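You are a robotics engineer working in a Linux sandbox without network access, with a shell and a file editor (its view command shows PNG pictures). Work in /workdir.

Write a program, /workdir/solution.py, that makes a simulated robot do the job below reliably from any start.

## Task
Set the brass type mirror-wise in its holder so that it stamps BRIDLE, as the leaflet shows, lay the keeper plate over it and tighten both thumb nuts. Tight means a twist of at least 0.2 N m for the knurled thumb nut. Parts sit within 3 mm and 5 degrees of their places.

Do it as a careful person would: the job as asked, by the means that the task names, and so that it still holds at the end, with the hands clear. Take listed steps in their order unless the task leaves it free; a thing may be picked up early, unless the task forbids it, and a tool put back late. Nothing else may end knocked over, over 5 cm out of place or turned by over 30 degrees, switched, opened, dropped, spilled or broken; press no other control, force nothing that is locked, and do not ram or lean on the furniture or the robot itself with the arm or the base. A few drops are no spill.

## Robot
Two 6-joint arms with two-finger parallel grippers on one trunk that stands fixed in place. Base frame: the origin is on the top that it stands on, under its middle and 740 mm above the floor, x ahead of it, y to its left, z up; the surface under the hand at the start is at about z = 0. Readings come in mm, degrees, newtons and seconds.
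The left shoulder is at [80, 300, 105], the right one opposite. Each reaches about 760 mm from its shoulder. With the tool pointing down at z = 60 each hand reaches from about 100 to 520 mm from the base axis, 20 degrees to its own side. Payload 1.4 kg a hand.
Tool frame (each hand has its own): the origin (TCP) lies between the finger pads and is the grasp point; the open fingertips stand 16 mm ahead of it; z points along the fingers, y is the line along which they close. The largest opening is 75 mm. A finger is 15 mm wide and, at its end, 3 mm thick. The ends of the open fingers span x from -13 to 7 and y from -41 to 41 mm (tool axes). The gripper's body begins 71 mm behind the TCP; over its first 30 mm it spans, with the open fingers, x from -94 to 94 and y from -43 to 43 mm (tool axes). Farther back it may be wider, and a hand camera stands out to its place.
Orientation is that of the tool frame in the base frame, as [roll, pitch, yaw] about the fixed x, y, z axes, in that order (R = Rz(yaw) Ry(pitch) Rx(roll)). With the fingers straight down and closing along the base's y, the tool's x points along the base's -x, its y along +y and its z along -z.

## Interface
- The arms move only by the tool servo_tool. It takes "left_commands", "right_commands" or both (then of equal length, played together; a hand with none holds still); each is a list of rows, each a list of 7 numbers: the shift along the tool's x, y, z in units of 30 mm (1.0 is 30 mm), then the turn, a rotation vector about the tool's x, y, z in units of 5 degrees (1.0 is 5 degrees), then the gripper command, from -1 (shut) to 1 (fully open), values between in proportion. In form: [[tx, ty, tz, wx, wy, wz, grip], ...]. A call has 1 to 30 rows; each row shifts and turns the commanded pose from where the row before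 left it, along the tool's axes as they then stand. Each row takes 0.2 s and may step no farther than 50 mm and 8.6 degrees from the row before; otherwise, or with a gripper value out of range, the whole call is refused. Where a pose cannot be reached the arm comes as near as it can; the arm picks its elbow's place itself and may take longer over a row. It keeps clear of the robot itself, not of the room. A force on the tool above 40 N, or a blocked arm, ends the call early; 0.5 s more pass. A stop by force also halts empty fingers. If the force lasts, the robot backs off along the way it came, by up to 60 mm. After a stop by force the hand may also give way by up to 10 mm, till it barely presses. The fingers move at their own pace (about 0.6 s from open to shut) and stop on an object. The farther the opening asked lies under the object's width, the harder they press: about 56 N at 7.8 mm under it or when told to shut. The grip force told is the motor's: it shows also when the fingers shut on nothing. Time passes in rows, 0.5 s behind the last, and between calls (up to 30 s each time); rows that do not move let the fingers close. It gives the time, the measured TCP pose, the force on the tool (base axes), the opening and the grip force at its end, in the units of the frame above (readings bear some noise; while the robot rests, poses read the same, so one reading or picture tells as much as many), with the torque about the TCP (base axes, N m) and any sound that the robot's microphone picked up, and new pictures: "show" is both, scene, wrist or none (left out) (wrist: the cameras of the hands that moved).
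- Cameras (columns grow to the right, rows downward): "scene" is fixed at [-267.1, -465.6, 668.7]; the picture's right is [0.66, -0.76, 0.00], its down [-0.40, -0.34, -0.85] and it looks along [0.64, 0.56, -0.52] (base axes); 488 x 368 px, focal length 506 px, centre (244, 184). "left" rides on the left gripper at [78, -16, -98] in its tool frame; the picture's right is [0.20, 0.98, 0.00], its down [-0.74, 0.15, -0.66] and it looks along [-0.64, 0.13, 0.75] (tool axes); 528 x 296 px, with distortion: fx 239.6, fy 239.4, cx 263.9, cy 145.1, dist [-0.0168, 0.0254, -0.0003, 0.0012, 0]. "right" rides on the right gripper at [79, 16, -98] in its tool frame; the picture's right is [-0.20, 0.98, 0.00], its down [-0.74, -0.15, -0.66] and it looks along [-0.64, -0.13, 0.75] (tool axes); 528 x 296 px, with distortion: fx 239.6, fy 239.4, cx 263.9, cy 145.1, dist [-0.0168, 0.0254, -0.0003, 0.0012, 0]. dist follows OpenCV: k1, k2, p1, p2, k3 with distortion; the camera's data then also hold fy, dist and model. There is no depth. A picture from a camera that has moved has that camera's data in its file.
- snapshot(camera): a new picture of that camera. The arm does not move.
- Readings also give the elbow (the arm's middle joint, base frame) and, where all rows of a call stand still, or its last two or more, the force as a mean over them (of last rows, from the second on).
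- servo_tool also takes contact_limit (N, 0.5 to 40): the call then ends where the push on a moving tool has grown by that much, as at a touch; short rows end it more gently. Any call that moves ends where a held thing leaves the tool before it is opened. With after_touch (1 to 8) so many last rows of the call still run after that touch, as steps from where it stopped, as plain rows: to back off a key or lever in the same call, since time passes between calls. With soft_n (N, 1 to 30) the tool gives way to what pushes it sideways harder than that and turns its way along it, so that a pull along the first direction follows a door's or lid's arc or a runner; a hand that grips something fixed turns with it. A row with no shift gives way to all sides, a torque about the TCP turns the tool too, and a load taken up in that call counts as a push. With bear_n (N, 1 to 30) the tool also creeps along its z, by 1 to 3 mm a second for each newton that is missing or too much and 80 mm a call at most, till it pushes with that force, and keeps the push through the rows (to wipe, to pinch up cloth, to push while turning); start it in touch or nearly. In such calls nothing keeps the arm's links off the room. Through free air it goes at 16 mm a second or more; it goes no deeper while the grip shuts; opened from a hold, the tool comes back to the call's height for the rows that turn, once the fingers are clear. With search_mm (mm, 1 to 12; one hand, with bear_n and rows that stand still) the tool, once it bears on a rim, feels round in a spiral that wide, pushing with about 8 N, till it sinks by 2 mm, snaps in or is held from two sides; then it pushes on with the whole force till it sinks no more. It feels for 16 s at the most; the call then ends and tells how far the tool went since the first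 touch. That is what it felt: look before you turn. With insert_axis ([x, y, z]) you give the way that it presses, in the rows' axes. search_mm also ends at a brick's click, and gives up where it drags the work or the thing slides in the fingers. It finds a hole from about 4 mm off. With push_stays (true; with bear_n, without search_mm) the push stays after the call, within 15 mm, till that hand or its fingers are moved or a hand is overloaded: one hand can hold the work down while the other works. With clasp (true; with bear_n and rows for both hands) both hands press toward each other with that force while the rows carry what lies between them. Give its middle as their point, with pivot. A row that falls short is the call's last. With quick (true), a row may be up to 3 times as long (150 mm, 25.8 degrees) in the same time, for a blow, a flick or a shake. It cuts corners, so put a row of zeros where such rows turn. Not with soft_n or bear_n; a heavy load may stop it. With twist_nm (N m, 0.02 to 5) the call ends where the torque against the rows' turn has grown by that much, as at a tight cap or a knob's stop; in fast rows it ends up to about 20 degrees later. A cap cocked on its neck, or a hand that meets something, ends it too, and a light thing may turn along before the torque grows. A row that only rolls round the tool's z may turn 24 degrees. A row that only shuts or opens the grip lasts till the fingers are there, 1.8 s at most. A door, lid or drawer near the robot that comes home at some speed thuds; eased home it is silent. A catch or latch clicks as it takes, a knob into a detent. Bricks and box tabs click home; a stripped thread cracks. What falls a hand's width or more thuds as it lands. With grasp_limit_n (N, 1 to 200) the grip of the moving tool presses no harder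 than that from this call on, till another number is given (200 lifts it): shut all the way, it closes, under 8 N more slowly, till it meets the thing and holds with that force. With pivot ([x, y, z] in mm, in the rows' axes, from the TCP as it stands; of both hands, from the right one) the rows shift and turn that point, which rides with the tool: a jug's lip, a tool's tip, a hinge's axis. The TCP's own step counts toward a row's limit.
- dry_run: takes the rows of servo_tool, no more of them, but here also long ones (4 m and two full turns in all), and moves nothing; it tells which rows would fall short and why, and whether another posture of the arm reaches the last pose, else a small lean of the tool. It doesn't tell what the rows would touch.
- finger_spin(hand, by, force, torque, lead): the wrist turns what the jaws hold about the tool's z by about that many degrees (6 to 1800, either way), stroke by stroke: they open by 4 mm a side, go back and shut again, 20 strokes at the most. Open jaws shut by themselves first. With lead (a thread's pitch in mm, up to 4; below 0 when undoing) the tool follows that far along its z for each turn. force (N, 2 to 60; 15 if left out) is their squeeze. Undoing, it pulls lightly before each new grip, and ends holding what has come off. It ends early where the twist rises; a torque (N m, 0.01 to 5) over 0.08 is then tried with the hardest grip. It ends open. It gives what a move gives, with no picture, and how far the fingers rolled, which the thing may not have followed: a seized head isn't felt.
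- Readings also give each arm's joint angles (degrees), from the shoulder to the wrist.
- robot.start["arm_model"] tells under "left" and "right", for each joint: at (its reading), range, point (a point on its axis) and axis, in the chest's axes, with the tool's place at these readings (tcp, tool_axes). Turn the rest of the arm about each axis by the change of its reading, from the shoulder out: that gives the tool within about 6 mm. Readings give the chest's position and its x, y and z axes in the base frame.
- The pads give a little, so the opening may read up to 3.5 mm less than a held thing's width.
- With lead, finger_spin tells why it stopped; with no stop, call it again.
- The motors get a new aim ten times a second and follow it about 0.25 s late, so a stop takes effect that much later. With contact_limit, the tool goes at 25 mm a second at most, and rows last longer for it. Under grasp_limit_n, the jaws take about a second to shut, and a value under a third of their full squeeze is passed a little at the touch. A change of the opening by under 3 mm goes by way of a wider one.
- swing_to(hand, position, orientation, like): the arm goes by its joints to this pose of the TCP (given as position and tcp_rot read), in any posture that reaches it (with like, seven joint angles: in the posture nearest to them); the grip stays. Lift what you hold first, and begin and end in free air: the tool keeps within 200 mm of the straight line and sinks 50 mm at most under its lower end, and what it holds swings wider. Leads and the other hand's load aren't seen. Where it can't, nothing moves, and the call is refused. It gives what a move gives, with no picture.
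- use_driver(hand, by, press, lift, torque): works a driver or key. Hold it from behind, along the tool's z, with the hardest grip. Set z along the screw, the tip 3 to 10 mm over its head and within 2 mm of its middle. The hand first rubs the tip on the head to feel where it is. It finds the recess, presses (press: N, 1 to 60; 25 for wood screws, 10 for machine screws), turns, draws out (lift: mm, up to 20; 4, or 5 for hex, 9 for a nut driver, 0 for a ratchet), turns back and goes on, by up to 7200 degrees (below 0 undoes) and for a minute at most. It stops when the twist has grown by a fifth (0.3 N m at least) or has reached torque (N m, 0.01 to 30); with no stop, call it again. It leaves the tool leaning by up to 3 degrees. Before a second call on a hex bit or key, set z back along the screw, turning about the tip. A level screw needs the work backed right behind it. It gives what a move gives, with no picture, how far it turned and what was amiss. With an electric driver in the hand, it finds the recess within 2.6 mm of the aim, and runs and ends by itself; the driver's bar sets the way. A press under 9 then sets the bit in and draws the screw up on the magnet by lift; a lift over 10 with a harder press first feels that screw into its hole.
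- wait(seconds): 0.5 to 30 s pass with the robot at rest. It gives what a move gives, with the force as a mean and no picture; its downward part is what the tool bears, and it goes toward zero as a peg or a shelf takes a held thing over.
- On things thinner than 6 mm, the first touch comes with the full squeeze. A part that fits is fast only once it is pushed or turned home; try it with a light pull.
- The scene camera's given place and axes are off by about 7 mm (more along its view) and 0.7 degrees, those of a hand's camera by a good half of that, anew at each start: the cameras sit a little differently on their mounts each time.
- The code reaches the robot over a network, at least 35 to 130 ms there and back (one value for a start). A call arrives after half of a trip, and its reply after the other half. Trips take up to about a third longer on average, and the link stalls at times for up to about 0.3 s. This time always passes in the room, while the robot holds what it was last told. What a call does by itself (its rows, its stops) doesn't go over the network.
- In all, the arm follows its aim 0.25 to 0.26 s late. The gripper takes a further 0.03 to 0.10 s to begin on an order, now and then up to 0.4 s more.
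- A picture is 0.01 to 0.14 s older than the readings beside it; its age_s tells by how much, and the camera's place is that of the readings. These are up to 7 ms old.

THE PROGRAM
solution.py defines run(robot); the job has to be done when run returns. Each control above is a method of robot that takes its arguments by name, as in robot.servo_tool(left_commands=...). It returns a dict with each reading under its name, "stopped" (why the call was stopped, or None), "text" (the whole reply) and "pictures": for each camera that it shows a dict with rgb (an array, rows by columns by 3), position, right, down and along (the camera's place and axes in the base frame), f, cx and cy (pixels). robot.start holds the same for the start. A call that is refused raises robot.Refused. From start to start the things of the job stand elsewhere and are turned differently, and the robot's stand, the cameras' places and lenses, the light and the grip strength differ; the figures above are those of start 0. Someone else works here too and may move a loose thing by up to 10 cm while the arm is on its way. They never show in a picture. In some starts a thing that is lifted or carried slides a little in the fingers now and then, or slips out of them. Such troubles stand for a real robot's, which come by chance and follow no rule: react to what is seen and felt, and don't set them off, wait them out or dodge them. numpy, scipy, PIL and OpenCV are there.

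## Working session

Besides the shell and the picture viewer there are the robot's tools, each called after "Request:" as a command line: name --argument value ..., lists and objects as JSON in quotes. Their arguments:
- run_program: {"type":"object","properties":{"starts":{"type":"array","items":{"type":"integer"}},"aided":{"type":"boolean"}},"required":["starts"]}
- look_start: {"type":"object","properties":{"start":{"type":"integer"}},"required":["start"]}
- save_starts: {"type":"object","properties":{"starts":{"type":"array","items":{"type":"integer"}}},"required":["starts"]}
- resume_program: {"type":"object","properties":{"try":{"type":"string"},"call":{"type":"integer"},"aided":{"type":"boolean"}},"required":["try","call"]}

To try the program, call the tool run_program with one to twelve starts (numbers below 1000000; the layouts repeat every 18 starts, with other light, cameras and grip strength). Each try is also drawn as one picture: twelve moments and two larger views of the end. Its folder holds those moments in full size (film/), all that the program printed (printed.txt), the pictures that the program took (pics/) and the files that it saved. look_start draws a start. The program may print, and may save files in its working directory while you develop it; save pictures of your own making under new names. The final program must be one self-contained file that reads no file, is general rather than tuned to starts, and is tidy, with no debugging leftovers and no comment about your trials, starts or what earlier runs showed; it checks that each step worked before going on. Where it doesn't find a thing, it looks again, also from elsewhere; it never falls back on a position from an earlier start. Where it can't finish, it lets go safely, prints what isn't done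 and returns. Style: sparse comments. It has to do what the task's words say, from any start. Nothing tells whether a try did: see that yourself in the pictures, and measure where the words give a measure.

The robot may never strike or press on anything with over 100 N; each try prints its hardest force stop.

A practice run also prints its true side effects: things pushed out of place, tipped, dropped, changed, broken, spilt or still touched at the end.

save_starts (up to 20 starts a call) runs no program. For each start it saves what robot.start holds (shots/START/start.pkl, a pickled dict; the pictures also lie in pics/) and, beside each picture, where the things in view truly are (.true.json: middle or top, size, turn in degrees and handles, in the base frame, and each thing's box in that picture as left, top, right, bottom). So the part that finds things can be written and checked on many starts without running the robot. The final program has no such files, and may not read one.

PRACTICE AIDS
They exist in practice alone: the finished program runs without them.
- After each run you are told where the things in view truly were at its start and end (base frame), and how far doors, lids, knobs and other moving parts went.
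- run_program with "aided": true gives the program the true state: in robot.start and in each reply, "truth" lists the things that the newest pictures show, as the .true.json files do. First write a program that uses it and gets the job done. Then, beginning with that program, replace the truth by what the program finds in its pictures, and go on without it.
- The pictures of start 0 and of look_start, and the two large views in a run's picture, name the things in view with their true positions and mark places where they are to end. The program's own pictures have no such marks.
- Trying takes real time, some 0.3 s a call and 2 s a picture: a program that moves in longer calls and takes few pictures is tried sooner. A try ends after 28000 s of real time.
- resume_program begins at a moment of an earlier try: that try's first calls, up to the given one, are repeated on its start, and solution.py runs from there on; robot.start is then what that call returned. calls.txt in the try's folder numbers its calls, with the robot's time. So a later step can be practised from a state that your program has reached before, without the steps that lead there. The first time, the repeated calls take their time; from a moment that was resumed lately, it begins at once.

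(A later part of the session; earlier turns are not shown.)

```bash
cd /workdir; cat src/a_geom.py src/b_shapes.py
```

```text
"""Sets the brass type mirror-wise in its holder, lays the keeper plate over it and tightens both thumb nuts.

The hand cameras fit models of the parts to their pictures. One Kalman filter keeps the parts' poses together with
each arm's kinematic errors, so the arms calibrate themselves as they work. Lengths are in mm, angles in degrees.
"""
import copy
import functools
import itertools

import cv2
import numpy as np
from scipy.spatial.transform import Rotation

WORD = 'BRIDLE'


class Setback(Exception):
    """A step did not work; the job takes stock and goes on."""


# ---------------------------------------------------------------- geometry

norm = np.linalg.norm
UP, DOWN = np.array([0, 0, 1.]), np.diag([-1., 1., -1.])


def rot(axis, angle):
    c, s = np.cos(np.radians(angle)), np.sin(np.radians(angle))
    i, j = {'x': (1, 2), 'y': (2, 0), 'z': (0, 1)}[axis]
    R = np.eye(3)
    R[i, i], R[i, j], R[j, i], R[j, j] = c, -s, s, c
    return R


def pose(p=(0, 0, 0), R=np.eye(3)):
    T = np.eye(4)
    T[:3, :3], T[:3, 3] = R, p
    return T


def inv(T):
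    return pose(-T[:3, :3].T @ T[:3, 3], T[:3, :3].T)


def carry(T, points):
    return np.asarray(points, float) @ T[:3, :3].T + T[:3, 3]


def turn(vector):
    return cv2.Rodrigues(np.radians(np.asarray(vector, float)))[0]


def turn_of(T):
    return np.degrees(Rotation.from_matrix(T[:3, :3]).as_rotvec())


def twist(d):
    return pose(d[:3], turn(d[3:]))


def twist_of(T):
    return np.r_[T[:3, 3], turn_of(T)]


def adjoint(T):
    R, A = T[:3, :3], np.zeros((6, 6))
    A[:3, :3], A[3:, 3:], A[:3, 3:] = R, R, np.radians(np.cross(T[:3, 3], R.T).T)
    return A


def shifted(T, by):
    return pose(T[:3, 3] + by, T[:3, :3])


def raised(T, dz):
    return shifted(T, (0, 0, dz))


def swung(T, R, centre):
    return pose(centre + R @ (T[:3, 3] - centre), R @ T[:3, :3])


def heading(T):
    return np.degrees(np.arctan2(T[1, 0], T[0, 0]))


def tilt(T):
    return np.degrees(np.arccos(np.clip(T[2, 2], -1, 1)))


def flat(x, y, z, yaw):
    return pose((x, y, z), rot('z', yaw))


def wrap(angle):
    return (angle + 180) % 360 - 180


def grid(*axes):
    return np.stack(np.meshgrid(*axes, indexing='ij'), -1).reshape(-1, len(axes)).astype(float)


def attitudes(steepest, spins, step=22.5):
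    """Rotations spread evenly over all tilts up to the steepest."""
    return [rot('z', way) @ rot('y', angle) @ rot('z', spin) for angle in np.arange(0, steepest + 1, step) for spin in spins
            for way in np.linspace(0, 360, max(1, round(360 * np.sin(np.radians(angle)) / step)), endpoint=False)]


def segment_distance(points, a, b):
    along = np.clip((points - a) @ (b - a) / norm(b - a) ** 2, 0, 1)
    return norm(points - a - np.outer(along, b - a), axis=1)


# ---------------------------------------------------------------- arm kinematics

Q_MIN = np.array([-148., -88, 2, -88, 2, -118])
Q_MAX = np.array([173., 118, 175, 88, 178, 118])
Q_HOME = np.array([0., 26, 75, 80, 90, 0])
Q_PARK = np.array([-25., -8, 102, 78, 90, 0])
SHOULDER, UPPER_ARM, FOREARM, WRIST = 20., 264., np.array([245., 0, 60]), np.array([0, 0, -74.])
TOOL_OFFSET = np.array([44., 0, 166.3])


def arm_base(side):
    return np.array([60., 300 * side, 105])


def links(q, side):
    """Elbow point, wrist frame and tool frame; side is 1 for the left arm and -1 for the right."""
    plane = rot('z', -side * q[0])
    elbow = arm_base(side) + plane @ ((SHOULDER, 0, 0) + rot('y', q[1])[:, 2] * UPPER_ARM)
    pitch = plane @ rot('y', q[1] + q[2] + q[3] - 180)
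    wrist = elbow + plane @ rot('y', q[1] + q[2] - 90) @ FOREARM + pitch @ WRIST
    R = pitch @ rot('x', side * (q[4] - 90)) @ rot('z', side * q[5]) @ DOWN
    return elbow, pose(wrist, pitch), pose(wrist + R @ TOOL_OFFSET, R)


def forward(q, side):
    return links(q, side)[2]


def inverse(T, side):
    wrist = T[:3, 3] - T[:3, :3] @ TOOL_OFFSET - arm_base(side)
    azimuth = np.degrees(np.arctan2(wrist[1], wrist[0]))
    M = rot('z', -azimuth) @ T[:3, :3] @ DOWN
    pitch, roll, spin = np.degrees([np.arctan2(M[0, 2], M[2, 2]), np.arcsin(np.clip(-M[1, 2], -1, 1)),
                                    np.arctan2(M[1, 0], M[1, 1])])
    tip = np.array([np.hypot(*wrist[:2]) - SHOULDER, 0, wrist[2]]) - rot('y', pitch) @ WRIST
    fore = norm(FOREARM)
    cosine = (tip @ tip - UPPER_ARM ** 2 - fore ** 2) / (2 * UPPER_ARM * fore)
    if abs(cosine) > 1:
        return None
    bend = np.arccos(cosine)
    q2 = np.degrees(np.arctan2(tip[0], tip[2]) - np.arctan2(fore * np.sin(bend), UPPER_ARM + fore * cosine))
    q3 = np.degrees(bend + np.arctan2(FOREARM[2], FOREARM[0]))
    return np.array([-side * azimuth, q2, q3, pitch + 180 - q2 - q3, 90 + side * roll, side * spin])


def in_range(q, margin):
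    return q is not None and (q > Q_MIN + margin).all() and (q < Q_MAX - margin).all() and q[2] > 26 + margin


ARM_DOUBT = np.r_[1, 1, 1, 3, 3, 3, 5, 5, 5, .5, .5, 1, 1, .7, .7, 3, 3, 5, .35, .35, .35, .6, .6, .6, .2, .2, .2]
MOUNT, PLAY = slice(15, 21), slice(21, 27)


class Calibration:
    """An arm's errors: joint offsets, shift and tilt of its base, sag, the camera's mount, and local play."""

    def __init__(self, side, drawn_mount, errors):
        self.side, self.drawn_mount, self.errors = side, drawn_mount, errors
        home, moved = (forward(Q_HOME + dq, side)[:3, 3] for dq in (0, errors[:6]))
        self.base = swung(pose(errors[6:9] + home - moved), turn((*errors[9:11], 0)), home)
        self.mount, self.play = drawn_mount @ twist(errors[MOUNT]), twist(errors[PLAY])

    def changed(self, by):
        return Calibration(self.side, self.drawn_mount, self.errors + by)

    def offsets(self, q):
        upper, fore, pitch, roll = np.sin(np.radians([q[1], q[1] + q[2] - 14, q[1:4].sum() - 180, q[4] - 90]))
        return self.errors[:6] + np.r_[0, self.errors[11:15] * (upper + fore / 2 - .9, fore - 1, pitch, roll), 0]

    def tool(self, q):
        return self.base @ forward(q + self.offsets(q), self.side) @ self.play

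    def camera(self, q):
        return self.tool(q) @ self.mount

    def joints(self, T, margin=3.0):
        """The joint readings that put the true tool at T, or None."""
        true = inverse(inv(self.base) @ T @ inv(self.play), self.side)
        if not in_range(true, margin - 2):
            return None
        q = true - self.offsets(true - self.errors[:6])
        return q if in_range(q, margin) else None

    def camera_slopes(self, q):
        back = inv(self.camera(q))
        return np.array([twist_of(back @ self.changed(.01 * d).camera(q)) / .01 for d in np.eye(len(self.errors))]).T
# ---------------------------------------------------------------- shapes of the parts

BOARD, BOARD_CENTRE, BOARD_SIZE = 9.0, np.array([0, 35]), np.array([400, 280])
POCKET_FLOOR, POCKET_RIM, PLATE_SEAT, STUD_TOP, TYPE_TOP = 10.0, 19.2, 19.8, 37.0, 44.0
PLATE_REST, PLATE_THICK, STUD_SPACING = 9.5, 8.0, 100.0
NUT_START, NUT_SEAT, PITCH = 34.0, 28.0, 1.0
LEAFLET_LEAN = 62


def line(a, b, step=2.0, trim=1.0):
    """Edge samples: rows of point and direction."""
    a, b = np.array(a, float), np.array(b, float)
    length = norm(b - a)
    n = max(1, round((length - 2 * trim) / step))
    along = trim + (np.arange(n) + .5) / n * (length - 2 * trim)
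    return np.c_[a + np.outer(along / length, b - a), np.tile((b - a) / length, (n, 1))]


def frame(x, y, z, step=2.0, trim=1.0):
    corners = [(x, y, z), (-x, y, z), (-x, -y, z), (x, -y, z)]
    return [line(corners[i - 1], corners[i], step, trim) for i in range(4)]


def posts(x, y, z0, z1, step=2.0):
    return [line((a * x, b * y, z0), (a * x, b * y, z1), step) for a in (1, -1) for b in (1, -1)]


def ring(x, z, radius, n):
    t = np.arange(n) * 2 * np.pi / n
    return np.c_[x + radius * np.cos(t), radius * np.sin(t), np.full(n, z), -np.sin(t), np.cos(t), np.zeros(n)]


def box(x, y, z0, z1, at=0.0):
    return (at - x, -y, z0), (at + x, y, z1)


def walls(outer, inner, z0, z1):
    (X, Y), (x, y) = outer, inner
    return [((x, -Y, z0), (X, Y, z1)), ((-X, -Y, z0), (-x, Y, z1)),
            ((-X, y, z0), (X, Y, z1)), ((-X, -Y, z0), (X, -y, z1))]


class Shape:
    """Edges to look for and boxes that fill the part; cylinders are (x, radius, bottom, top, with rims)."""

    def __init__(self, edges, boxes, cylinders=(), step=10):
        self.edges, self.boxes, self.cylinders = np.vstack([np.zeros((0, 6)), *edges]), np.array(boxes, float), cylinders
        self.lo, self.hi = self.boxes[:, 0].min(0), self.boxes[:, 1].max(0)
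        self.centre = (self.lo + self.hi) / 2
        self.points = np.vstack([grid(*[np.linspace(a, b, 2 + int((b - a) // step)) for a, b in zip(*corners)])
                                 for corners in self.boxes])

    def outline(self, eye):
        rows = [self.edges]
        for x, radius, z0, z1, rims in self.cylinders:
            away = eye[:2] - (x, 0)
            spread = np.arccos(min(1, radius / (norm(away) + 1e-6)))
            for t in np.arctan2(away[1], away[0]) + np.array([spread, -spread]):
                foot = (x + radius * np.cos(t), radius * np.sin(t))
                rows.append(line((*foot, z0), (*foot, z1)))
            if rims:
                near, far = (z0, z1) if eye[2] > z1 else (z1, z0)
                rim = ring(x, far, radius, 44)
                rim[((rim[:, :2] - (x, 0)) * (eye[:2] - rim[:, :2])).sum(1) > 0, 2] = near
                rows.append(rim)
        rows = np.vstack(rows)
        return rows[~self.hides(rows[:, :3], eye, -0.45)]

    def hides(self, points, eye, grow):
        ray = eye - points
        ray[np.abs(ray) < 1e-6] = 1e-6
        a = (self.boxes[:, None, 0] - grow - points) / ray
        b = (self.boxes[:, None, 1] + grow - points) / ray
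        enter, leave = np.minimum(a, b).max(2), np.maximum(a, b).min(2)
        return ((leave > np.maximum(enter, 0)) & (enter < 1)).any(0)

    def distance(self, points):
        out = np.maximum(self.boxes[:, None, 0] - points, points - self.boxes[:, None, 1])
        return (norm(np.maximum(out, 0), axis=2) + np.minimum(out.max(2), 0)).min(0)


def bow(x, top, bottom, width):
    """A bowl that leaves the stem at top and comes back to it at bottom."""
    t = np.linspace(0, np.pi, 13)
    arc = np.c_[x - width * np.sin(t), (top + bottom) / 2 + (top - bottom) / 2 * np.cos(t)]
    return [(5.8, top), *arc, (5.8, bottom)]


STEM = [(5.8, -7.2), (5.8, 7.2)]
STROKES = {
    'B': [STEM, bow(.5, 7.2, .4, 4.9), bow(-.5, .4, -7.2, 5.1)],
    'R': [STEM, bow(0, 7.2, -.5, 5), [(-.6, -1.2), (-5.5, -7)]],
    'I': [[(0, -7.2), (0, 7.2)], [(-2.9, 7.2), (2.9, 7.2)], [(-2.9, -7.2), (2.9, -7.2)]],
    'D': [STEM, bow(1, 7.2, -7.2, 6.7)],
    'L': [STEM, [(5.8, -7.2), (-5.7, -7.2)]],
    'E': [STEM, [(5.8, 7.2), (-5.7, 7.2)], [(5.8, 0), (-2.8, 0)], [(5.8, -7.2), (-5.7, -7.2)]],
    'H': [STEM, [(-5.8, -7.2), (-5.8, 7.2)], [(-5.8, 0), (5.8, 0)]],
    'P': [STEM, bow(-.5, 7.2, -1.2, 5.2)],
    'T': [[(0, -7.2), (0, 7.2)], [(-5.8, 7.2), (5.8, 7.2)]],
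}
FACE_HEIGHT, FACE_PITCH = 33.7, 0.65
FACE_X, FACE_Y = np.arange(-13, 14) * FACE_PITCH, np.arange(-14, 15) * FACE_PITCH


def draw_letter(strokes):
    """The mirrored letter at 10 pixels a millimetre, centred on pixel 110."""
    image = np.zeros((221, 221), np.uint8)
    for stroke in strokes:
        for a, b in zip(np.array(stroke[:-1], float), np.array(stroke[1:], float)):
            d = (b - a) / norm(b - a) * 1.4
            n, cap = np.array([-d[1], d[0]]), d if norm(b - a) > 3 else d / 3
            corners = np.array([a - cap + n, b + cap + n, b + cap - n, a - cap - n])
            cv2.fillConvexPoly(image, np.round(corners * 10 + 110).astype(np.int32), 1)
    return image


def letter_edges(image):
    rows = []
    for contour in cv2.findContours(image, cv2.RETR_LIST, cv2.CHAIN_APPROX_NONE)[0]:
        p = (contour[:, 0] - 110) / 10
        d = np.roll(p, -6, 0) - np.roll(p, 6, 0)
        keep = np.flatnonzero(norm(d, axis=1) > 1.15)[::20]
        rows += [(*p[i], FACE_HEIGHT, *(d[i] / norm(d[i])), 0) for i in keep]
    return np.array(rows)


def letter_template(image):
    soft = cv2.GaussianBlur(image.astype(np.float32), (0, 0), 6)
    return soft[np.ix_(np.round(FACE_Y * 10 + 110).astype(int), np.round(FACE_X * 10 + 110).astype(int))]


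def block_shape(extra=()):
    x, y, shoulder, neck, face = 9.8, 15.8, 9.7, 10.8, 31.5
    edges = frame(x, y, 0) + frame(x, neck, face) + posts(x, neck, shoulder, face) + posts(x, y, 0, shoulder)
    for s in (1, -1):
        edges += [line((-x, s * y, shoulder), (x, s * y, shoulder))]
        edges += [line((a, s * neck, shoulder), (a, s * y, shoulder)) for a in (x, -x)]
    return Shape(edges + list(extra), [box(10, 16, 0, 9.8), box(10, 11, 0, 31.6), box(7, 8, 0, 33.8)], step=12)


LETTERS = {name: draw_letter(strokes) for name, strokes in STROKES.items()}
TEMPLATES = {name: letter_template(image) for name, image in LETTERS.items()}
BLOCKS = {name: block_shape([letter_edges(image)]) for name, image in LETTERS.items()}
PLAIN_BLOCK = block_shape()
HOLDER = Shape(frame(118, 28.9, POCKET_RIM, 3) + frame(118, 28.9, 0, 4) + posts(118, 28.9, 0, POCKET_RIM)
               + frame(61.5, 16.75, POCKET_RIM, 3) + frame(61.5, 16.75, POCKET_FLOOR, 4),
               [box(118, 29, 0, POCKET_FLOOR)] + walls((118, 29), (61.5, 16.75), 0, POCKET_RIM)
               + [box(2.1, 2.1, 0, STUD_TOP, x) for x in (STUD_SPACING, -STUD_SPACING)],
               [(x, 2.8, POCKET_RIM + 1, STUD_TOP - 2, False) for x in (STUD_SPACING, -STUD_SPACING)], step=30)
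PLATE = Shape(frame(115.75, 22.6, 7.9, 3, 6) + frame(115.75, 22.6, 0, 3, 6) + frame(62.3, 12.7, 7.9, 3)
              + frame(62.3, 12.7, 0, 3) + [ring(x, 7.9, 4.3, 14) for x in (STUD_SPACING, -STUD_SPACING)],
              walls((116, 22.9), (62.3, 12.6), 0, PLATE_THICK), step=20)
RESTS = Shape([edge + (x, 0, 0, 0, 0, 0) for x in (80, -80) for z in (0, 9.8) for edge in frame(6, 30, z, 3)],
              [box(6, 30, 0, 9.8, x) for x in (80, -80)], step=20)
NUT = Shape([ring(0, 11.5, 3.1, 10)], [box(12.3, 4, 0, 11.6), box(4, 12.3, 0, 11.6), box(9.1, 9.1, 0, 11.6)],
            [(0, 13, 0, 11.5, True)], step=30)
LEAFLET = Shape([line((-210, 2, 0), (210, 2, 0), 6)] + [line((x, 2, 0), (x, 200, 0), 6) for x in (210, -210)],
                [((-210, 0, -130), (210, 297, 0))], step=500)
POLE = Shape([], [box(50, 50, 0, 100), box(30, 30, 0, 600)], step=500)
PLINTH = Shape([], [box(40, 100, -105, -35)], step=500)
UNKNOWN = Shape([], [box(20, 20, 0, 44)])

# The hand in the tool frame. A finger's section at each z: its back edge in x and its thickness.
FINGERTIP = 16.0
FINGER = [(FINGERTIP, -7, 2.6), (8, -14, 4.1), (0, -21, 5.5), (-11, -30, 7.5), (-26, -43, 14), (-42, -62, 20.6),
          (-53, -94, 26), (-66, -94, 26)]


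def finger_points(opening, side, sections):
    return np.array([(x, side * (opening / 2 + y), z) for z, back, thick in sections
                     for x in np.linspace(back, 7, 2 + int((7 - back) // (6 if z > -20 else 20))) for y in (0, thick)])


@functools.lru_cache(None)
def hand_points(opening):
    z, back, thick = np.array(FINGER[::-1]).T
    sections = [(h, np.interp(h, z, back), np.interp(h, z, thick)) for h in (*range(16, -21, -4), -30, -42, -53)]
    return np.vstack([finger_points(opening, side, sections) for side in (1, -1)])


def arm_balls(q, side):
    """Balls (centre, radius) round the forearm, the wrist, the hand's body and its camera."""
    elbow, wrist, T = links(q, side)
    hand = [(-44, 0, -130), *grid((-64, -20), (-30, 30), (-85,)), (80, -16 * side, -98), (30, 0, -115)]
    return np.c_[np.r_[np.linspace(elbow, carry(wrist, -WRIST), 5)[:-1] + (0, 0, 20),
                       carry(wrist, [(0, 0, 0), (45, 0, 0), (35, 0, 45), -WRIST]), carry(T, hand)],
                 (55,) * 4 + (44,) * 4 + (42, 33, 33, 33, 33, 28, 25)]


def finger_shape(opening):
    rows = np.vstack([line((7, 2.63, 16), (7, 7.48, -10.8), 2.5), line((7, 7.48, -10.8), (7, 20.57, -42), 2.5, 3),
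                      line((7, 0, 16), (-6.8, 0, 16)), line((-6.8, 0, 16), (-53.2, 2.5, -38), 4, 3),
                      line((7, 0, 16), (7, 2.63, 16), .8, .5)])
    rows[:, 1] += opening / 2
    return Shape([rows, rows * (1, -1, 1, 1, -1, 1)], [box(.1, .1, 0, .1)])
```

```bash
cd /workdir; cat src/c_vision.py
```

```text
# ---------------------------------------------------------------- pictures

class Lens:
    def __init__(self, picture):
        self.size = np.array(picture['rgb'].shape[1::-1])
        self.f = np.array([picture['f'], picture.get('fy', picture['f'])])
        self.centre = np.array([picture['cx'], picture['cy']]) - .5
        self.dist = np.array(picture.get('dist', np.zeros(5)), float)

    def project(self, points):
        z = np.maximum(points[..., 2], 1)
        x, y = points[..., 0] / z, points[..., 1] / z
        r = np.minimum(x * x + y * y, 2)
        k1, k2, p1, p2, k3 = self.dist
        gain = 1 + r * (k1 + r * (k2 + r * k3))
        u = x * gain + 2 * p1 * x * y + p2 * (r + 2 * x * x)
        v = y * gain + 2 * p2 * x * y + p1 * (r + 2 * y * y)
        return np.clip(np.stack([u, v], -1) * self.f + self.centre, -5000, 5000)

    def ray(self, uv):
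        K = np.array([[self.f[0], 0, self.centre[0]], [0, self.f[1], self.centre[1]], [0, 0, 1]])
        return np.r_[cv2.undistortPoints(np.array(uv, float).reshape(1, 1, 2), K, self.dist).ravel(), 1]

    def blank(self):
        return np.zeros(self.size[::-1], np.uint8)

    def fill(self, mask, points):
        hull = cv2.convexHull(np.round(self.project(points)).astype(np.int32))
        return cv2.fillConvexPoly(mask, hull, 1)

    def silhouette(self, shape, M):
        mask = self.blank()
        for lo, hi in shape.boxes:
            points = carry(M, grid(*np.linspace(lo, hi, 2 + int(max(hi - lo) // 30)).T))
            points = points[points[:, 2] > .4 * norm(points, axis=1)]
            if len(points):
                self.fill(mask, points)
        return mask

    def hand_mask(self, mount, opening, margin):
        mask, to_camera = self.blank(), inv(mount)
        for side, sections in itertools.product((1, -1), (FINGER[:4], FINGER[3:])):
            self.fill(mask, carry(to_camera, finger_points(opening, side, sections)))
        self.fill(mask, carry(to_camera, grid((-94, 8), (-45, 45), (-69, -85))))
        self.fill(mask, carry(to_camera, grid((-94, -50), (-55, 55), (-62, -85))))
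        return grown(mask, margin)

    def sees(self, points, mask, border=2):
        uv = self.project(points)
        inside = (points[..., 2] > 30) & (uv > border).all(-1) & (uv < self.size - 1 - border).all(-1)
        i = np.clip(np.round(uv), 0, self.size - 1).astype(int)
        return inside & (mask[i[..., 1], i[..., 0]] == 0)


def grown(mask, pixels):
    return cv2.dilate(mask, cv2.getStructuringElement(cv2.MORPH_ELLIPSE, (2 * pixels + 1,) * 2))


def sample(image, uv):
    uv = uv.astype(np.float32)
    return cv2.remap(image, uv[..., 0], uv[..., 1], cv2.INTER_LINEAR, borderMode=cv2.BORDER_REPLICATE)


class View(Lens):
    """One picture, with its pixels sorted by colour against that of the board's wood."""

    def __init__(self, picture):
        super().__init__(picture)
        rgb = picture['rgb'].astype(np.float32)
        self.image = np.sqrt(rgb / 255 + .01)
        self.light = rgb[..., :2].mean(2)
        red, green, blue = np.moveaxis(cv2.GaussianBlur(rgb, (0, 0), .8) + 8, 2, 0)
        warmth, yellow = np.log(red / blue), np.log(green / blue)
        wood = (warmth > .3) & (warmth < 1) & (yellow > .6 * warmth)
        if wood.sum() < 2000:
            wood = green >= np.median(green)
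        wood &= green >= np.percentile(green[wood], 50)
        warmth, yellow = warmth - np.median(warmth[wood]), yellow - np.median(yellow[wood])
        self.shade = green / np.median(green[wood])
        self.grey = warmth < -.2
        self.brass = (yellow > .27) & (warmth > .3) | (self.shade > 1.4) & (yellow > -.05)
        self.wood = (np.abs(warmth - .03) < .2) & (yellow > -.12) & (self.shade > .45)
        self.mask = self.blank()
        self.tensors = {}

    def tensor(self, blur):
        if blur not in self.tensors:
            soft = cv2.GaussianBlur(self.image, (0, 0), .6)
            gx, gy = cv2.Sobel(soft, -1, 1, 0) / 8, cv2.Sobel(soft, -1, 0, 1) / 8
            t = np.dstack([(gx * gx).sum(2), (gx * gy).sum(2), (gy * gy).sum(2)])
            t /= (t[..., :1] + t[..., 2:] + .025 ** 2)
            self.tensors[blur] = cv2.GaussianBlur(t, (0, 0), blur)
        return self.tensors[blur]

    def agreement(self, uv, normal, blur):
        """How well the picture's edges run with each set of samples."""
        t, (nx, ny) = sample(self.tensor(blur), uv), normal.T
        return ((t[..., 0] - t[..., 2]) * (nx * nx - ny * ny) + 4 * t[..., 1] * nx * ny).mean(1)

    def edge_offsets(self, uv, normal, reach):
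        """Distance along each normal to the likeliest edge, and how clear that edge is."""
        s = np.arange(-reach - 1, reach + 1.01, .25)
        tangent = normal[:, ::-1] * (1, -1)
        across = uv[:, None] + s[:, None] * normal[:, None]
        profile = sum(sample(self.image, across + k * tangent[:, None]) for k in (-1, 0, 1)) / 3
        slope, s = norm(profile[:, 6:] - profile[:, :-6], axis=2), s[4:-4]
        peak = (slope[:, 1:-1] >= slope[:, :-2]) & (slope[:, 1:-1] > slope[:, 2:])
        score = peak * np.minimum(slope[:, 1:-1], .25) * np.exp(-.5 * (s / (.6 * reach)) ** 2)
        best, rows = score.argmax(1), np.arange(len(uv))
        a, b, c = (slope[rows, best + k] for k in range(3))
        fraction = np.clip(.5 * (a - c) / np.minimum(a - 2 * b + c, -1e-9), -1, 1)
        return s[best] + .25 * fraction, np.clip((b - .03) / .1, 0, 1) * (score.max(1) > 0)

    def face(self, M, xs=FACE_X, ys=FACE_Y):
        """A block's lettered face seen square on, and which of it is in sight."""
        x, y = np.meshgrid(xs, ys)
        points = carry(M, np.dstack([x, y, np.full_like(x, FACE_HEIGHT)]))
        return sample(self.light, self.project(points)), self.sees(points, self.mask)


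class Fit:
    """Fits a shape's edges to a picture. M takes the shape to the camera; cov is M's prior, in the shape's frame."""

    def __init__(self, view, shape, M, cov, blockers=()):
        self.view, self.shape, self.prior, self.blockers = view, shape, M, blockers
        self.cov = cov + 1e-6 * np.eye(6)
        self.M, self.support, self.count = M, 0.0, 0

    def edges(self, M):
        """Visible samples: pixel, normal, and pixel motion for each freedom of the pose."""
        rows = self.shape.outline(inv(M)[:3, 3])
        points = carry(M, rows[:, :3])
        keep = self.view.sees(points, self.view.mask)
        for shape, N in self.blockers:
            if keep.any():
                back = inv(N)
                keep[keep] = ~shape.hides(carry(back, points[keep]), back[:3, 3], .8)
        rows, points = rows[keep], points[keep]
        uv = self.view.project(points)
        tangent = self.view.project(points + .5 * rows[:, 3:] @ M[:3, :3].T) - uv
        length = norm(tangent, axis=1)
        normal = tangent[:, ::-1] * (-1, 1) / (length[:, None] + 1e-9)
        slope = np.zeros((len(uv), 2, 3))
        slope[:, 0, 0] = slope[:, 1, 1] = 1
        slope[:, :, 2] = -points[:, :2] / points[:, 2:]
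        slope = slope * (self.view.f[0] / points[:, 2])[:, None, None] @ M[:3, :3]
        motion = np.concatenate([slope, np.radians(np.cross(rows[:, None, :3], slope))], 2)
        keep = length * points[:, 2] / self.view.f[0] > .12
        return uv[keep], normal[keep], motion[keep]

    def search(self, M, cov, seed):
        """Cross-entropy search for the pose whose edges best match the picture's."""
        rng = np.random.default_rng(seed)
        for _ in range(7):
            uv, normal, motion = self.edges(M)
            if len(uv) < 12:
                break
            some = rng.permutation(len(uv))[:160]
            uv, normal, motion = uv[some], normal[some], motion[some]
            draws = rng.standard_normal((1200, 6)) @ np.linalg.cholesky(cov + 1e-6 * np.eye(6)).T
            moved = np.einsum('nij,hj->hni', motion, draws)
            spread = (moved * normal).sum(2).std()
            if spread < 1.0:
                break
            score = self.view.agreement(uv + moved, normal, 3.0 if spread > 7 else 1.6 if spread > 3 else .8)
            best = draws[np.argsort(-score)[:14]]
            mean = np.average(best, 0, 1 / np.arange(1, 15))
            M, cov = M @ twist(mean), .7 * np.cov((best - mean).T) + .06 * cov
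        return M

    def refine(self, M, reaches=(4, 3, 2, 2, 1.5, 1.5)):
        stiffness = np.linalg.inv(self.cov)
        self.support = self.count = 0
        for reach in reaches:
            uv, normal, motion = self.edges(M)
            if len(uv) < 12:
                self.support = self.count = 0
                return self
            offset, clear = self.view.edge_offsets(uv, normal, reach)
            J, away, step = np.einsum('ni,nij->nj', normal, motion), twist_of(inv(self.prior) @ M), np.zeros(6)
            for _ in range(3):
                weight = clear / (1 + ((offset - J @ step) / (reach / 3)) ** 2)
                step = np.linalg.solve(J.T @ (J * weight[:, None]) + stiffness,
                                       J.T @ (weight * offset) - stiffness @ away)
            M, miss = M @ twist(step), offset - J @ step
            self.M, self.count = M, len(uv)
            self.support = np.mean(np.minimum(1, 2 * clear) * np.exp(-(miss / .9) ** 2))
            Q, self.A = np.linalg.qr(J * np.sqrt(weight)[:, None])
            self.b = Q.T @ (np.sqrt(weight) * miss)
        away = twist_of(inv(self.prior) @ M)
        self.surprise = away @ stiffness @ away
        return self

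    def best(self, tries=2):
        """Refines from the prior and, unless that fits well, from searches round it; keeps the best outcome."""
        outcomes = []
        for seed in range(tries + 1):
            start = self.search(self.prior, self.cov, seed) if seed else self.prior
            if (seed == 0 or start is not self.prior) and self.refine(start).count:
                outcomes.append((self.support - .003 * min(self.surprise, 30), dict(vars(self))))
                if self.support > .85:
                    break
        if outcomes:
            vars(self).update(max(outcomes, key=lambda outcome: outcome[0])[1])
        return self


class Stereo(Fit):
    """Fits a shape to two pictures at once, stacked into one. Poses are in the base frame."""

    def __init__(self, views, cameras, shape, blockers, doubt):
        stack = copy.copy(views[0])
        stack.image, stack.tensors = np.vstack([view.image for view in views]), {}
        super().__init__(stack, shape, np.eye(4), np.diag(np.square(doubt)))
        self.eyes = [(back, Fit(view, shape, back, self.cov, [(other, back @ where) for other, where in blockers]))
                     for view, back in zip(views, map(inv, cameras))]

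    def edges(self, M):
        upper, lower = (eye.edges(back @ M) for back, eye in self.eyes)
        lower[0][:, 1] += self.view.size[1]
        return [np.concatenate(both) for both in zip(upper, lower)]

    def scan(self, centres, R):
        """The best of these centres for one attitude: (score, pose)."""
        middle, score = centres.mean(0), 0
        for back, eye in self.eyes:
            M, project = back @ pose(middle - R @ self.shape.centre, R), eye.view.project
            rows = self.shape.outline(inv(M)[:3, 3])
            rows = rows[::1 + len(rows) // 70]
            points = carry(M, rows[:, :3])
            tangent = project(points + rows[:, 3:] @ M[:3, :3].T) - project(points)
            normal = tangent[:, ::-1] * (-1, 1) / (norm(tangent, axis=1)[:, None] + 1e-9)
            score = score + eye.view.agreement(project(points + (centres - middle)[:, None] @ back[:3, :3].T), normal, 1.6)
        return score.max(), pose(centres[score.argmax()] - R @ self.shape.centre, R)

    def candidates(self, centres, turns):
        for _, self.prior in sorted((self.scan(centres, R) for R in turns), key=lambda option: -option[0])[:16]:
            if self.best(1).count > 60:
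                yield self.support, self.M


def read_letter(view, M):
    """Match of each letter with a block's face, upright and upside down; empty if too little of it is in sight."""
    face, seen = view.face(M)
    if seen.mean() < .55 or inv(M)[2, 3] - FACE_HEIGHT < .5 * norm(M[:3, 3]):
        return {}
    face = face[seen] - face[seen].mean()
    scores = {}
    for name, template in TEMPLATES.items():
        for spin, t in ((0, template), (180, template[::-1, ::-1])):
            t = t[seen] - t[seen].mean()
            scores[name, spin] = face @ t / (norm(face) * norm(t) + 1e-6)
    return scores


def find_letter(view, M, span=20, yaws=range(0, 360, 10)):
    """Searches the plane round an upright block's pose for lettered faces: (score, letter, pose), best first."""
    half = round(span / FACE_PITCH)
    xs, ys = np.arange(-13 - half, 14 + half) * FACE_PITCH, np.arange(-14 - half, 15 + half) * FACE_PITCH
    best = {}
    for yaw in yaws:
        N = M @ pose(R=rot('z', yaw))
        face, seen = view.face(N, xs, ys)
        shape = TEMPLATES['B'].shape
        whole = cv2.matchTemplate(seen.astype(np.float32), np.ones(shape, np.float32), cv2.TM_CCORR) > .93 * np.prod(shape)
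        for name, template in TEMPLATES.items():
            match = cv2.matchTemplate(face, template, cv2.TM_CCOEFF_NORMED) * whole
            _, score, _, (i, j) = cv2.minMaxLoc(match)
            if score > best.get(name, (0,))[0]:
                best[name] = score, name, N @ pose(((i - half) * FACE_PITCH, (j - half) * FACE_PITCH, 0))
    return sorted(best.values(), key=lambda found: -found[0])


def brass_match(view, M, brass):
    """How well a block's brass sides cover the brass that is seen about it."""
    body, face = view.silhouette(PLAIN_BLOCK, M), view.blank()
    if inv(M)[2, 3] > FACE_HEIGHT:
        view.fill(face, carry(M, grid((-10, 10), (-11, 11), (32,))))
    near = grown(body, 6) > (face | view.mask)
    return (near & brass & (body > 0)).sum() / max(1, (near & (brass | (body > 0))).sum())


def find_slab(view, camera, mask, height, inside, outside, yaws, cell=2.5):
    """Searches a level plane for grey patches inside and none outside, each (x0, x1, y0, y1): (score, pose)."""
    xs, ys = np.arange(60, 720, cell), np.arange(-420, 640, cell)
    x, y = np.meshgrid(xs, ys)
    points = carry(inv(camera), np.dstack([x, y, np.full_like(x, height)]))
    seen = view.sees(points, mask) & (points[..., 2] < 520)
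    vote = (2 * sample(view.grey.astype(np.float32), view.project(points)) - 1) * seen
    half = int(np.abs(outside).max() * 1.1 / cell)
    offsets = np.dstack(np.meshgrid(*[np.arange(-half, half + 1) * cell] * 2))
    best = 0.0, None
    for yaw in yaws:
        u, v = np.moveaxis(offsets @ rot('z', yaw)[:2, :2], 2, 0)
        kernel = np.zeros(u.shape, np.float32)
        for sign, patches in ((1, inside), (-1, outside)):
            for x0, x1, y0, y1 in patches:
                patch = (u >= x0) & (u <= x1) & (v >= y0) & (v <= y1)
                kernel += sign * patch / (2 * patch.sum() * len(patches))
        _, score, _, (i, j) = cv2.minMaxLoc(cv2.filter2D(vote.astype(np.float32), -1, kernel, borderType=cv2.BORDER_CONSTANT))
        if score > best[0]:
            best = score, flat(xs[i], ys[j], height, yaw)
    return best


def blobs(mask, least):
    n, labels, stats, centres = cv2.connectedComponentsWithStats(mask.astype(np.uint8))
    found = [(labels == i, stats[i, cv2.CC_STAT_AREA], centres[i]) for i in range(1, n)
             if stats[i, cv2.CC_STAT_AREA] >= least]
    return sorted(found, key=lambda blob: -blob[1])
```

```bash
cd /workdir; cat src/d_world.py
```

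```text
# ---------------------------------------------------------------- what is known of the table

FIT_FLOOR = np.diag(np.array([.25, .25, .35, .4, .4, .4]) ** 2)
WORK_AREA, TRAVEL_HEIGHT = ((90, 620), (-380, 620)), 62.0
SLABS = {
    'plate': (PLATE, BOARD + PLATE_REST, 7, [(-110, -68, -19, 19), (68, 110, -19, 19)],
              [(-110, 110, 32, 44), (-110, 110, -44, -32), (124, 136, -20, 20), (-136, -124, -20, 20), (-50, 50, -5, 5)]),
    'holder': (HOLDER, BOARD, 15, [(-112, -65, -24, 24), (-60, 60, -24, 24), (65, 112, -24, 24)],
               [(-110, 110, 42, 54), (-110, 110, -54, -42), (130, 142, -24, 24), (-142, -130, -24, 24)]),
}
# How a fallen part is sought: its shape, the grid (span, step, rise) and the attitudes tried, and what these leave open.
FALLEN = {
    'block': (PLAIN_BLOCK, (39, 3, 3), attitudes(180, np.arange(0, 180, 22.5)), (2, 2, 2, 9, 9, 9)),
    'nut': (NUT, (60, 3, 4), attitudes(90, (0,)), (2, 2, 2, 9, 9, .1)),
    'plate': (PLATE, (80, 4, 6), attitudes(0, range(-180, 0, 3)), (5, 3, 4, 7, 3, 2)),
}
SALVAGED = np.array([2, 2, 1.5, 1.5, 1.5, 2])


def resting(shift, angle):
    return np.array([shift, shift, .3, .2, .2, angle])


class Thing:
    """While an arm holds it, its pose is in that arm's tool frame."""

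    def __init__(self, name, shape, where, slot):
        self.name, self.shape, self.pose, self.slot = name, shape, where, slot
        self.hand, self.seen, self.misses = None, -1, 0
        self.kind, self.title = ('block', f'the {name} block') if name in LETTERS else (name, f'the {name}')
        self.small = norm(shape.hi - shape.lo) < 100

    def where(self):
        return self.hand.tool @ self.pose if self.hand else self.pose

    def centre(self):
        return carry(self.where(), self.shape.centre)


class World:
    def __init__(self):
        self.arms, self.things, self.cov = [], [], np.zeros((0, 0))
        self.hints, self.vacated, self.glimpses, self.lost, self.fallen = [], [], {}, {}, None
        self.pictures, self.last_eye = 0, np.zeros(3)

    def extend(self, doubt):
        n = len(self.cov)
        self.cov = np.pad(self.cov, (0, len(doubt)))
        slot = np.arange(n, n + len(doubt))
        self.cov[slot, slot] = doubt ** 2
        return slot

    def add(self, name, shape, where, doubt):
        self.things.append(Thing(name, shape, where, self.extend(doubt)))
        return self.things[-1]

    def all(self, name):
        return [thing for thing in self.things if thing.name == name]

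    def get(self, name):
        return next(iter(self.all(name)), None)

    def sure(self, name):
        return [thing for thing in self.all(name) if not thing.misses]

    def forget(self, thing):
        self.things.remove(thing)
        if thing.slot[-1] == len(self.cov) - 1:
            self.cov = self.cov[:-6, :-6]

    def lose(self, thing):
        self.lost[thing.kind] = thing.centre()
        self.vacated.append(thing.centre())
        self.forget(thing)

    def miss(self, thing):
        thing.misses += 1
        self.vacated.append(thing.centre())
        if thing.misses > 1 and thing.small:
            self.lose(thing)

    def standing(self):
        return [thing for thing in self.things if not thing.hand and not thing.misses]

    def collides(self, shape, where, skip=None):
        points = carry(where, shape.points)
        return (points[:, 2] < self.ground(points) - 4).mean() > .1 or any(
            other.shape.distance(carry(inv(other.pose), points)).min() < -3 for other in self.standing() if other is not skip)

    def ceiling(self):
        """The height at which the fingers pass over everything; what has fallen may have landed on something."""
        tops = [thing.centre()[2] + 26 for thing in self.things if thing.small and not thing.hand]
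        return max(TRAVEL_HEIGHT + (35 if self.fallen else 0), 0, *tops)

    def inland(self, spots):
        """How far spots lie inside the edge of the work board, to which the holder is fixed."""
        return (BOARD_SIZE - np.abs(carry(inv(self.get('holder').pose), spots)[..., :2] - BOARD_CENTRE)).min(-1)

    def ground(self, spots):
        return BOARD * (self.inland(spots) > 0)

    def hint(self, kind, spot):
        if all(norm(spot - other) > 25 for _, other in self.hints):
            self.hints.append((kind, spot))

    def adopt(self, thing):
        """A newly found thing takes the place of the hints at it and of its former self."""
        self.hints = [hint for hint in self.hints if thing.shape.distance(carry(inv(thing.pose), [hint[1]]))[0] > 18]
        alike = self.all(thing.name)
        if len(alike) > (2 if thing.name in ('nut', 'block') else 1):
            former = max(alike[:-1], key=lambda other: (other.misses, -other.seen))
            for rider in self.riders(former):
                self.relocate(rider, thing.pose @ inv(former.pose) @ rider.pose, resting(2, 1))
            self.forget(former)

    def riders(self, thing):
        return [other for other in self.things if thing.name == 'holder' and other.name != 'holder' and not other.hand
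                and (np.abs(carry(inv(thing.pose), other.centre())[:2]) < thing.shape.hi[:2]).all()]

    def loosen(self, thing, doubt):
        slopes = np.zeros((len(self.cov), 6))
        for each in [thing] + self.riders(thing):
            slopes[each.slot] = adjoint(pose(thing.pose[:3, 3] - each.pose[:3, 3]))
        self.cov += slopes * np.square(doubt) @ slopes.T

    def relocate(self, thing, where, doubt, hand=None):
        self.cov[thing.slot, :] = self.cov[:, thing.slot] = 0
        self.cov[thing.slot, thing.slot] = np.square(doubt)
        thing.pose, thing.hand, thing.misses = where, hand, 0

    def travelled(self, arm, angle):
        """The local play of an arm is forgotten as its joints move."""
        kept, slot = np.exp(-angle / 25), arm.slot[PLAY]
        change = np.zeros(len(arm.slot))
        change[PLAY] = (kept - 1) * arm.model.errors[PLAY]
        arm.model = arm.model.changed(change)
        self.cov[slot, :] *= kept
        self.cov[:, slot] *= kept
        self.cov[slot, slot] += (1 - kept ** 2) * ARM_DOUBT[PLAY] ** 2

    def expect(self, arm, thing, slopes):
        """A thing's pose in the camera and its slopes over the state; without a thing, the hand's own."""
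        H = np.zeros((6, len(self.cov)))
        if thing is None or thing.hand:
            M = inv(arm.model.mount) @ (thing.pose if thing else np.eye(4))
            H[:, arm.slot[MOUNT]] = -adjoint(inv(M))
        else:
            M = inv(arm.camera) @ thing.pose
            H[:, arm.slot] = -adjoint(inv(M)) @ slopes
        if thing:
            H[:, thing.slot] = np.kron(np.eye(2), thing.pose[:3, :3].T)
        return M, H

    def absorb(self, arm, thing, fit, slopes, floor=FIT_FLOOR):
        noise, total = 2 * np.eye(6) + fit.A @ floor @ fit.A.T, np.zeros(len(self.cov))
        for _ in range(2):
            M, H = self.expect(arm, thing, slopes)
            H = fit.A @ H
            gain = np.linalg.solve(H @ self.cov @ H.T + noise, H @ self.cov).T
            step = gain @ (fit.b - fit.A @ twist_of(inv(fit.M) @ M) + H @ total) - total
            total += step
            for each in self.arms:
                each.model = each.model.changed(step[each.slot])
            for each in self.things:
                d = step[each.slot]
                each.pose = pose(each.pose[:3, 3] + d[:3], turn(d[3:]) @ each.pose[:3, :3])
        self.cov -= gain @ H @ self.cov
        self.cov = (self.cov + self.cov.T) / 2


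class Sighting:
    """One picture taken in: known things are followed, and what they leave unexplained is searched."""

    def __init__(self, world, arm, picture):
        self.world, self.arm, self.view, self.colour = world, arm, View(picture), {}
        self.slopes = arm.model.camera_slopes(arm.q)
        world.pictures, world.last_eye = world.pictures + 1, arm.camera[:3, 3]
        if arm.finger_fits < 3 and arm.opening > 35 and not arm.held:
            self.fit_fingers()
        self.view.mask = self.view.hand_mask(arm.model.mount, arm.opening, 3 if arm.finger_fits else 20)
        for thing in sorted(world.things, key=self.rank):
            if thing.hand in (None, arm):
                self.follow(thing)
        for name in SLABS:
            if not world.sure(name):
                self.find_slab(name)
        if world.get('holder') and not world.sure('leaflet'):
            self.find_leaflet()
        self.searched = bool(world.get('holder') and world.get('leaflet'))
        if self.searched:
            world.hints = [hint for hint in world.hints if not arm.in_sight(arm.camera, hint[1][None], self.view.mask, 360)]
            self.find_blocks()
            self.find_nuts()
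        self.camera = arm.camera
        for block in world.sure('block'):
            if block.seen == world.pictures and not block.hand:
                self.identify(block)
        arm.sightings += any(thing.seen == world.pictures for thing in world.things)

    def rank(self, thing):
        return not thing.hand, thing.name != 'holder', thing.name == 'leaflet', norm(thing.centre() - self.arm.camera[:3, 3])

    def relative(self, thing):
        return self.world.expect(self.arm, thing, self.slopes)[0]

    def blockers(self, thing):
        return [(other.shape, self.relative(other)) for other in self.world.things
                if other is not thing and other.name != 'leaflet' and other.hand in (None, self.arm)
                and not other.misses and self.may_hide(other, thing, self.arm.camera[:3, 3])]

    def fit(self, thing, slack=(0,) * 6):
        M, H = self.world.expect(self.arm, thing, self.slopes)
        cov = H @ self.world.cov @ H.T + (H[:, thing.slot] * np.square(slack)) @ H[:, thing.slot].T + FIT_FLOOR
        return Fit(self.view, thing.shape, M, cov, self.blockers(thing)).best()

    @staticmethod
    def may_hide(near, far, eye):
        a, b = near.centre() - eye, far.centre() - eye
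        size_a, size_b = (norm(thing.shape.hi - thing.shape.lo) / 2 for thing in (near, far))
        return norm(a) - size_a < norm(b) + size_b and norm(a / norm(a) - b / norm(b)) < size_a / norm(a) + size_b / norm(b)

    def accept(self, thing, fit):
        self.world.absorb(self.arm, thing, fit, self.slopes)
        thing.seen, thing.misses = self.world.pictures, 0

    def fit_fingers(self):
        M, H = self.world.expect(self.arm, None, self.slopes)
        cov, view = H @ self.world.cov @ H.T, self.view
        plain, view.image = view.image, np.log(view.image) / 2
        fit = Fit(view, finger_shape(self.arm.opening), M, cov).best(3)
        view.image, view.tensors = plain, {}
        if fit.support > .6:
            self.world.absorb(self.arm, None, fit, self.slopes, FIT_FLOOR / 2)
            self.arm.finger_fits += 1

    def exposure(self, thing):
        """The share of a thing that should be in sight."""
        points = carry(self.relative(thing), thing.shape.points)
        seen = self.view.sees(points, self.view.mask) & (norm(points, axis=1) < (380 if thing.small else 480))
        for shape, N in self.blockers(thing):
            seen &= ~shape.hides(carry(inv(N), points), inv(N)[:3, 3], 0)
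        return seen.mean()

    def credible(self, thing, fit, new=False):
        if fit.count < 25 or fit.support < (.62 if new else .55 if thing.small else .45):
            return False
        if thing.name == 'nut' and not thing.hand:
            return self.nut_colours(fit.M, .5 if new else .85)
        if thing.name in LETTERS and not thing.hand:
            scores = read_letter(self.view, fit.M)
            if not scores:
                return not new
            rival = max(score for (letter, _), score in scores.items() if letter != thing.name)
            return scores[thing.name, 0] > (max(.78, rival + .08) if new else max(.5, rival - .05))
        return True

    def follow(self, thing):
        exposure = self.exposure(thing)
        if exposure < (.12 if not thing.small else .2 if thing.hand else .35):
            return
        fit = self.fit(thing)
        if not self.credible(thing, fit) or fit.support < .7 and thing.small:
            slack = (5, 1, 5, 1.5, 12, 1.5) if thing.hand else resting(6, 10 if thing.small else 2)
            wider = self.fit(thing, slack)
            if wider.support > max(fit.support + .1, .5 if thing.hand else .6) and self.credible(thing, wider):
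                self.world.loosen(thing, slack)
                fit = wider
        if self.credible(thing, fit):
            self.accept(thing, fit)
        elif not (thing.hand or self.world.fallen):
            if exposure > .75 and norm(fit.prior[:3, 3]) < 300 if thing.small else exposure > .4:
                self.world.miss(thing)

    def try_new(self, name, shape, where, doubt):
        """Adds a thing if the picture bears it out."""
        thing = self.world.add(name, shape, where, doubt)
        fit = self.fit(thing)
        if self.credible(thing, fit, True) and not (thing.small and self.world.collides(shape, where, thing)):
            self.accept(thing, fit)
            self.world.adopt(thing)
            return thing
        self.world.forget(thing)

    def covered(self, things, margin):
        mask = self.view.mask.copy()
        for thing in things:
            if thing.hand in (None, self.arm) and not thing.misses:
                mask |= self.view.silhouette(thing.shape, self.relative(thing))
        return grown(mask, margin) > 0

    def find_slab(self, name):
        shape, foot, height, inside, outside = SLABS[name]
        known = self.covered(self.world.things, 2)
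        score, where = find_slab(self.view, self.arm.camera, known, foot + height, inside, outside, range(-180, 0, 4))
        moved = name == 'plate' and self.world.get('rests')
        found = score > .72 and not moved and self.try_new(name, shape, raised(where, -height), resting(12, 4))
        if found and name == 'plate':
            self.world.add('rests', RESTS, raised(found.pose, -PLATE_REST), resting(3, 1))
        if not found and score > self.world.glimpses.get(name, (.45,))[0]:
            self.world.glimpses[name] = score, where

    def find_leaflet(self):
        for end in (1, -1):
            def mirrored(patches):
                return [(*sorted((end * x0, end * x1)), y0, y1) for x0, x1, y0, y1 in patches]
            score, corner = find_slab(self.view, self.arm.camera, self.view.mask, BOARD + 2,
                                      mirrored([(-30, -4, 3, 14), (-130, -60, 3, 14), (-110, -50, 70, 100)]),
                                      mirrored([(-110, 0, -18, -4), (8, 34, -4, 10)]), range(-130, -49, 4))
            if score > .8:
                where = raised(corner, -1) @ pose((-210 * end, 0, 0), rot('x', LEAFLET_LEAN))
                behind_holder = abs((inv(self.world.get('holder').pose) @ where)[0, 3]) < 70
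                if behind_holder and self.try_new('leaflet', LEAFLET, where, np.array([8, 8, .5, .3, .5, 3])):
                    return

    def on_level(self, uv, height):
        way = self.arm.camera[:3, :3] @ self.view.ray(uv)
        return self.arm.camera[:3, 3] + way * (height - self.arm.camera[2, 3]) / min(way[2], -1e-3)

    def spots(self, mask, height):
        """Blobs of a mask: each with its spot at that height over the ground and its size in square millimetres."""
        for blob, area, centre in blobs(mask, 30):
            spot = self.on_level(centre, self.world.ground(self.on_level(centre, BOARD + height)) + height)
            distance = norm(spot - self.arm.camera[:3, 3])
            if distance < 430 and all(lo < v < hi for v, (lo, hi) in zip(spot, WORK_AREA)):
                yield blob, spot, area * (distance / self.view.f[0]) ** 2 / norm(self.view.ray(centre)) ** 3

    def find_blocks(self):
        holder = self.world.get('holder')
        known = self.covered([thing for thing in self.world.things if thing.kind in ('block', 'leaflet')], 3)
        self.colour['block'] = self.view.brass & ~known
        brass = cv2.morphologyEx(self.colour['block'].astype(np.uint8), cv2.MORPH_CLOSE, np.ones((5, 5)))
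        for _, spot, size in self.spots(brass, 15):
            if size < 150 or self.find_upright(raised(pose(spot), -15)):
                continue
            higher = self.on_level(self.view.project(carry(inv(self.arm.camera), spot)), spot[2] + POCKET_FLOOR + 8)
            in_pocket = (np.abs(carry(inv(holder.pose), higher)[:2]) < (65, 22)).all()
            if not (in_pocket and self.find_upright(raised(pose(higher), -23))):
                self.world.hint('block', spot)

    def find_upright(self, where, doubt=resting(2, 5), **limits):
        camera = self.arm.camera
        for score, letter, M in find_letter(self.view, inv(camera) @ where, **limits)[:2]:
            if score > .65 and self.may_be(letter) and self.try_new(letter, BLOCKS[letter], camera @ M, doubt):
                return True
        return False

    def may_be(self, letter):
        return not any(block.hand or block.seen == self.world.pictures for block in self.world.all(letter))

    def nut_colours(self, M, darker_than):
        uv = self.view.project(carry(M, ring(0, 11.5, 8.5, 16)[:, :3]))[None]
        return np.mean((sample(self.view.shade, uv) < darker_than) & (sample(self.view.grey.astype(np.uint8), uv) > 0)) > .7

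    def find_nuts(self):
        small = self.covered([thing for thing in self.world.things if thing.small or thing.name == 'leaflet'], 0)
        self.colour['nut'], self.colour['plate'] = self.view.grey & (self.view.shade < .85) & ~small, self.view.grey
        dark = (self.view.grey & (self.view.shade < .45) & ~self.covered(self.world.things, 4)).astype(np.uint8)
        for blob, spot, size in self.spots(cv2.morphologyEx(dark, cv2.MORPH_OPEN, np.ones((3, 3))), 7):
            if 120 < size < 1000 and len(self.world.sure('nut')) < 2:
                around = grown(blob.astype(np.uint8), 8) > grown(blob.astype(np.uint8), 4)
                found = self.try_new('nut', NUT, flat(*spot[:2], spot[2] - 7, 0), resting(4, .1))
                if not found and self.view.wood[around].mean() > .5:
                    self.world.hint('nut', spot)

    def share_of(self, kind, points):
        """How much of the picture round each point has the colour of such a part."""
        uv = self.view.project(carry(inv(self.camera), points))
        return sample(cv2.GaussianBlur(self.colour[kind].astype(np.float32), (0, 0), 7 if kind == 'nut' else 12), uv[None])[0]

    def salvage(self, earlier, kind, spot):
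        """Searches this picture and an earlier one for a part that may lie any way up and on anything."""
        world, both, (shape, (span, step, rise), turns, doubt) = self.world, (earlier, self), FALLEN[kind]
        centres = grid(*(np.arange(c - span, c + span, step) for c in spot[:2]), np.arange(5, 72, rise))
        shares = np.min([each.share_of(kind, centres) for each in both], 0)
        likeliest = np.argsort(-shares)[:2000 if kind == 'block' else 15000]
        centres = centres[likeliest[shares[likeliest] > (.6 if kind == 'nut' else .08)]]
        if not len(centres):
            return
        blockers = [(thing.shape, thing.pose) for thing in world.standing() if norm(thing.centre() - spot) < 200]
        stereo, options = Stereo([each.view for each in both], [each.camera for each in both], shape, blockers, doubt), []
        for support, where in stereo.candidates(centres, turns):
            match = np.mean([brass_match(each.view, inv(each.camera) @ where, each.colour[kind]) for each in both]
                            ) if kind == 'block' else 1
            if support > .6 and support + match / 2 > .88 and not world.collides(shape, where):
                options.append((support + match / 2, where))
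        if not options:
            return
        where = max(options, key=lambda option: option[0])[1]
        if kind == 'nut' and tilt(where) < 15:
            where = flat(*(carry(where, shape.centre) - shape.centre), 0)
        thing = world.add(kind, shape, where, SALVAGED)
        world.adopt(thing)
        if kind == 'block' and not self.identify(thing):
            earlier.identify(thing)

    def identify(self, block):
        """Gives a block its letter if that can be read."""
        scores = read_letter(self.view, inv(self.camera) @ block.pose)
        for (letter, spin), score in scores.items():
            if score > max(.7, *(other + .08 for (rival, _), other in scores.items() if rival != letter)) and self.may_be(letter):
                self.world.forget(block)
                self.world.adopt(self.world.add(letter, BLOCKS[letter], block.pose @ flat(0, 0, 0, spin), SALVAGED))
                return True
        return False
```

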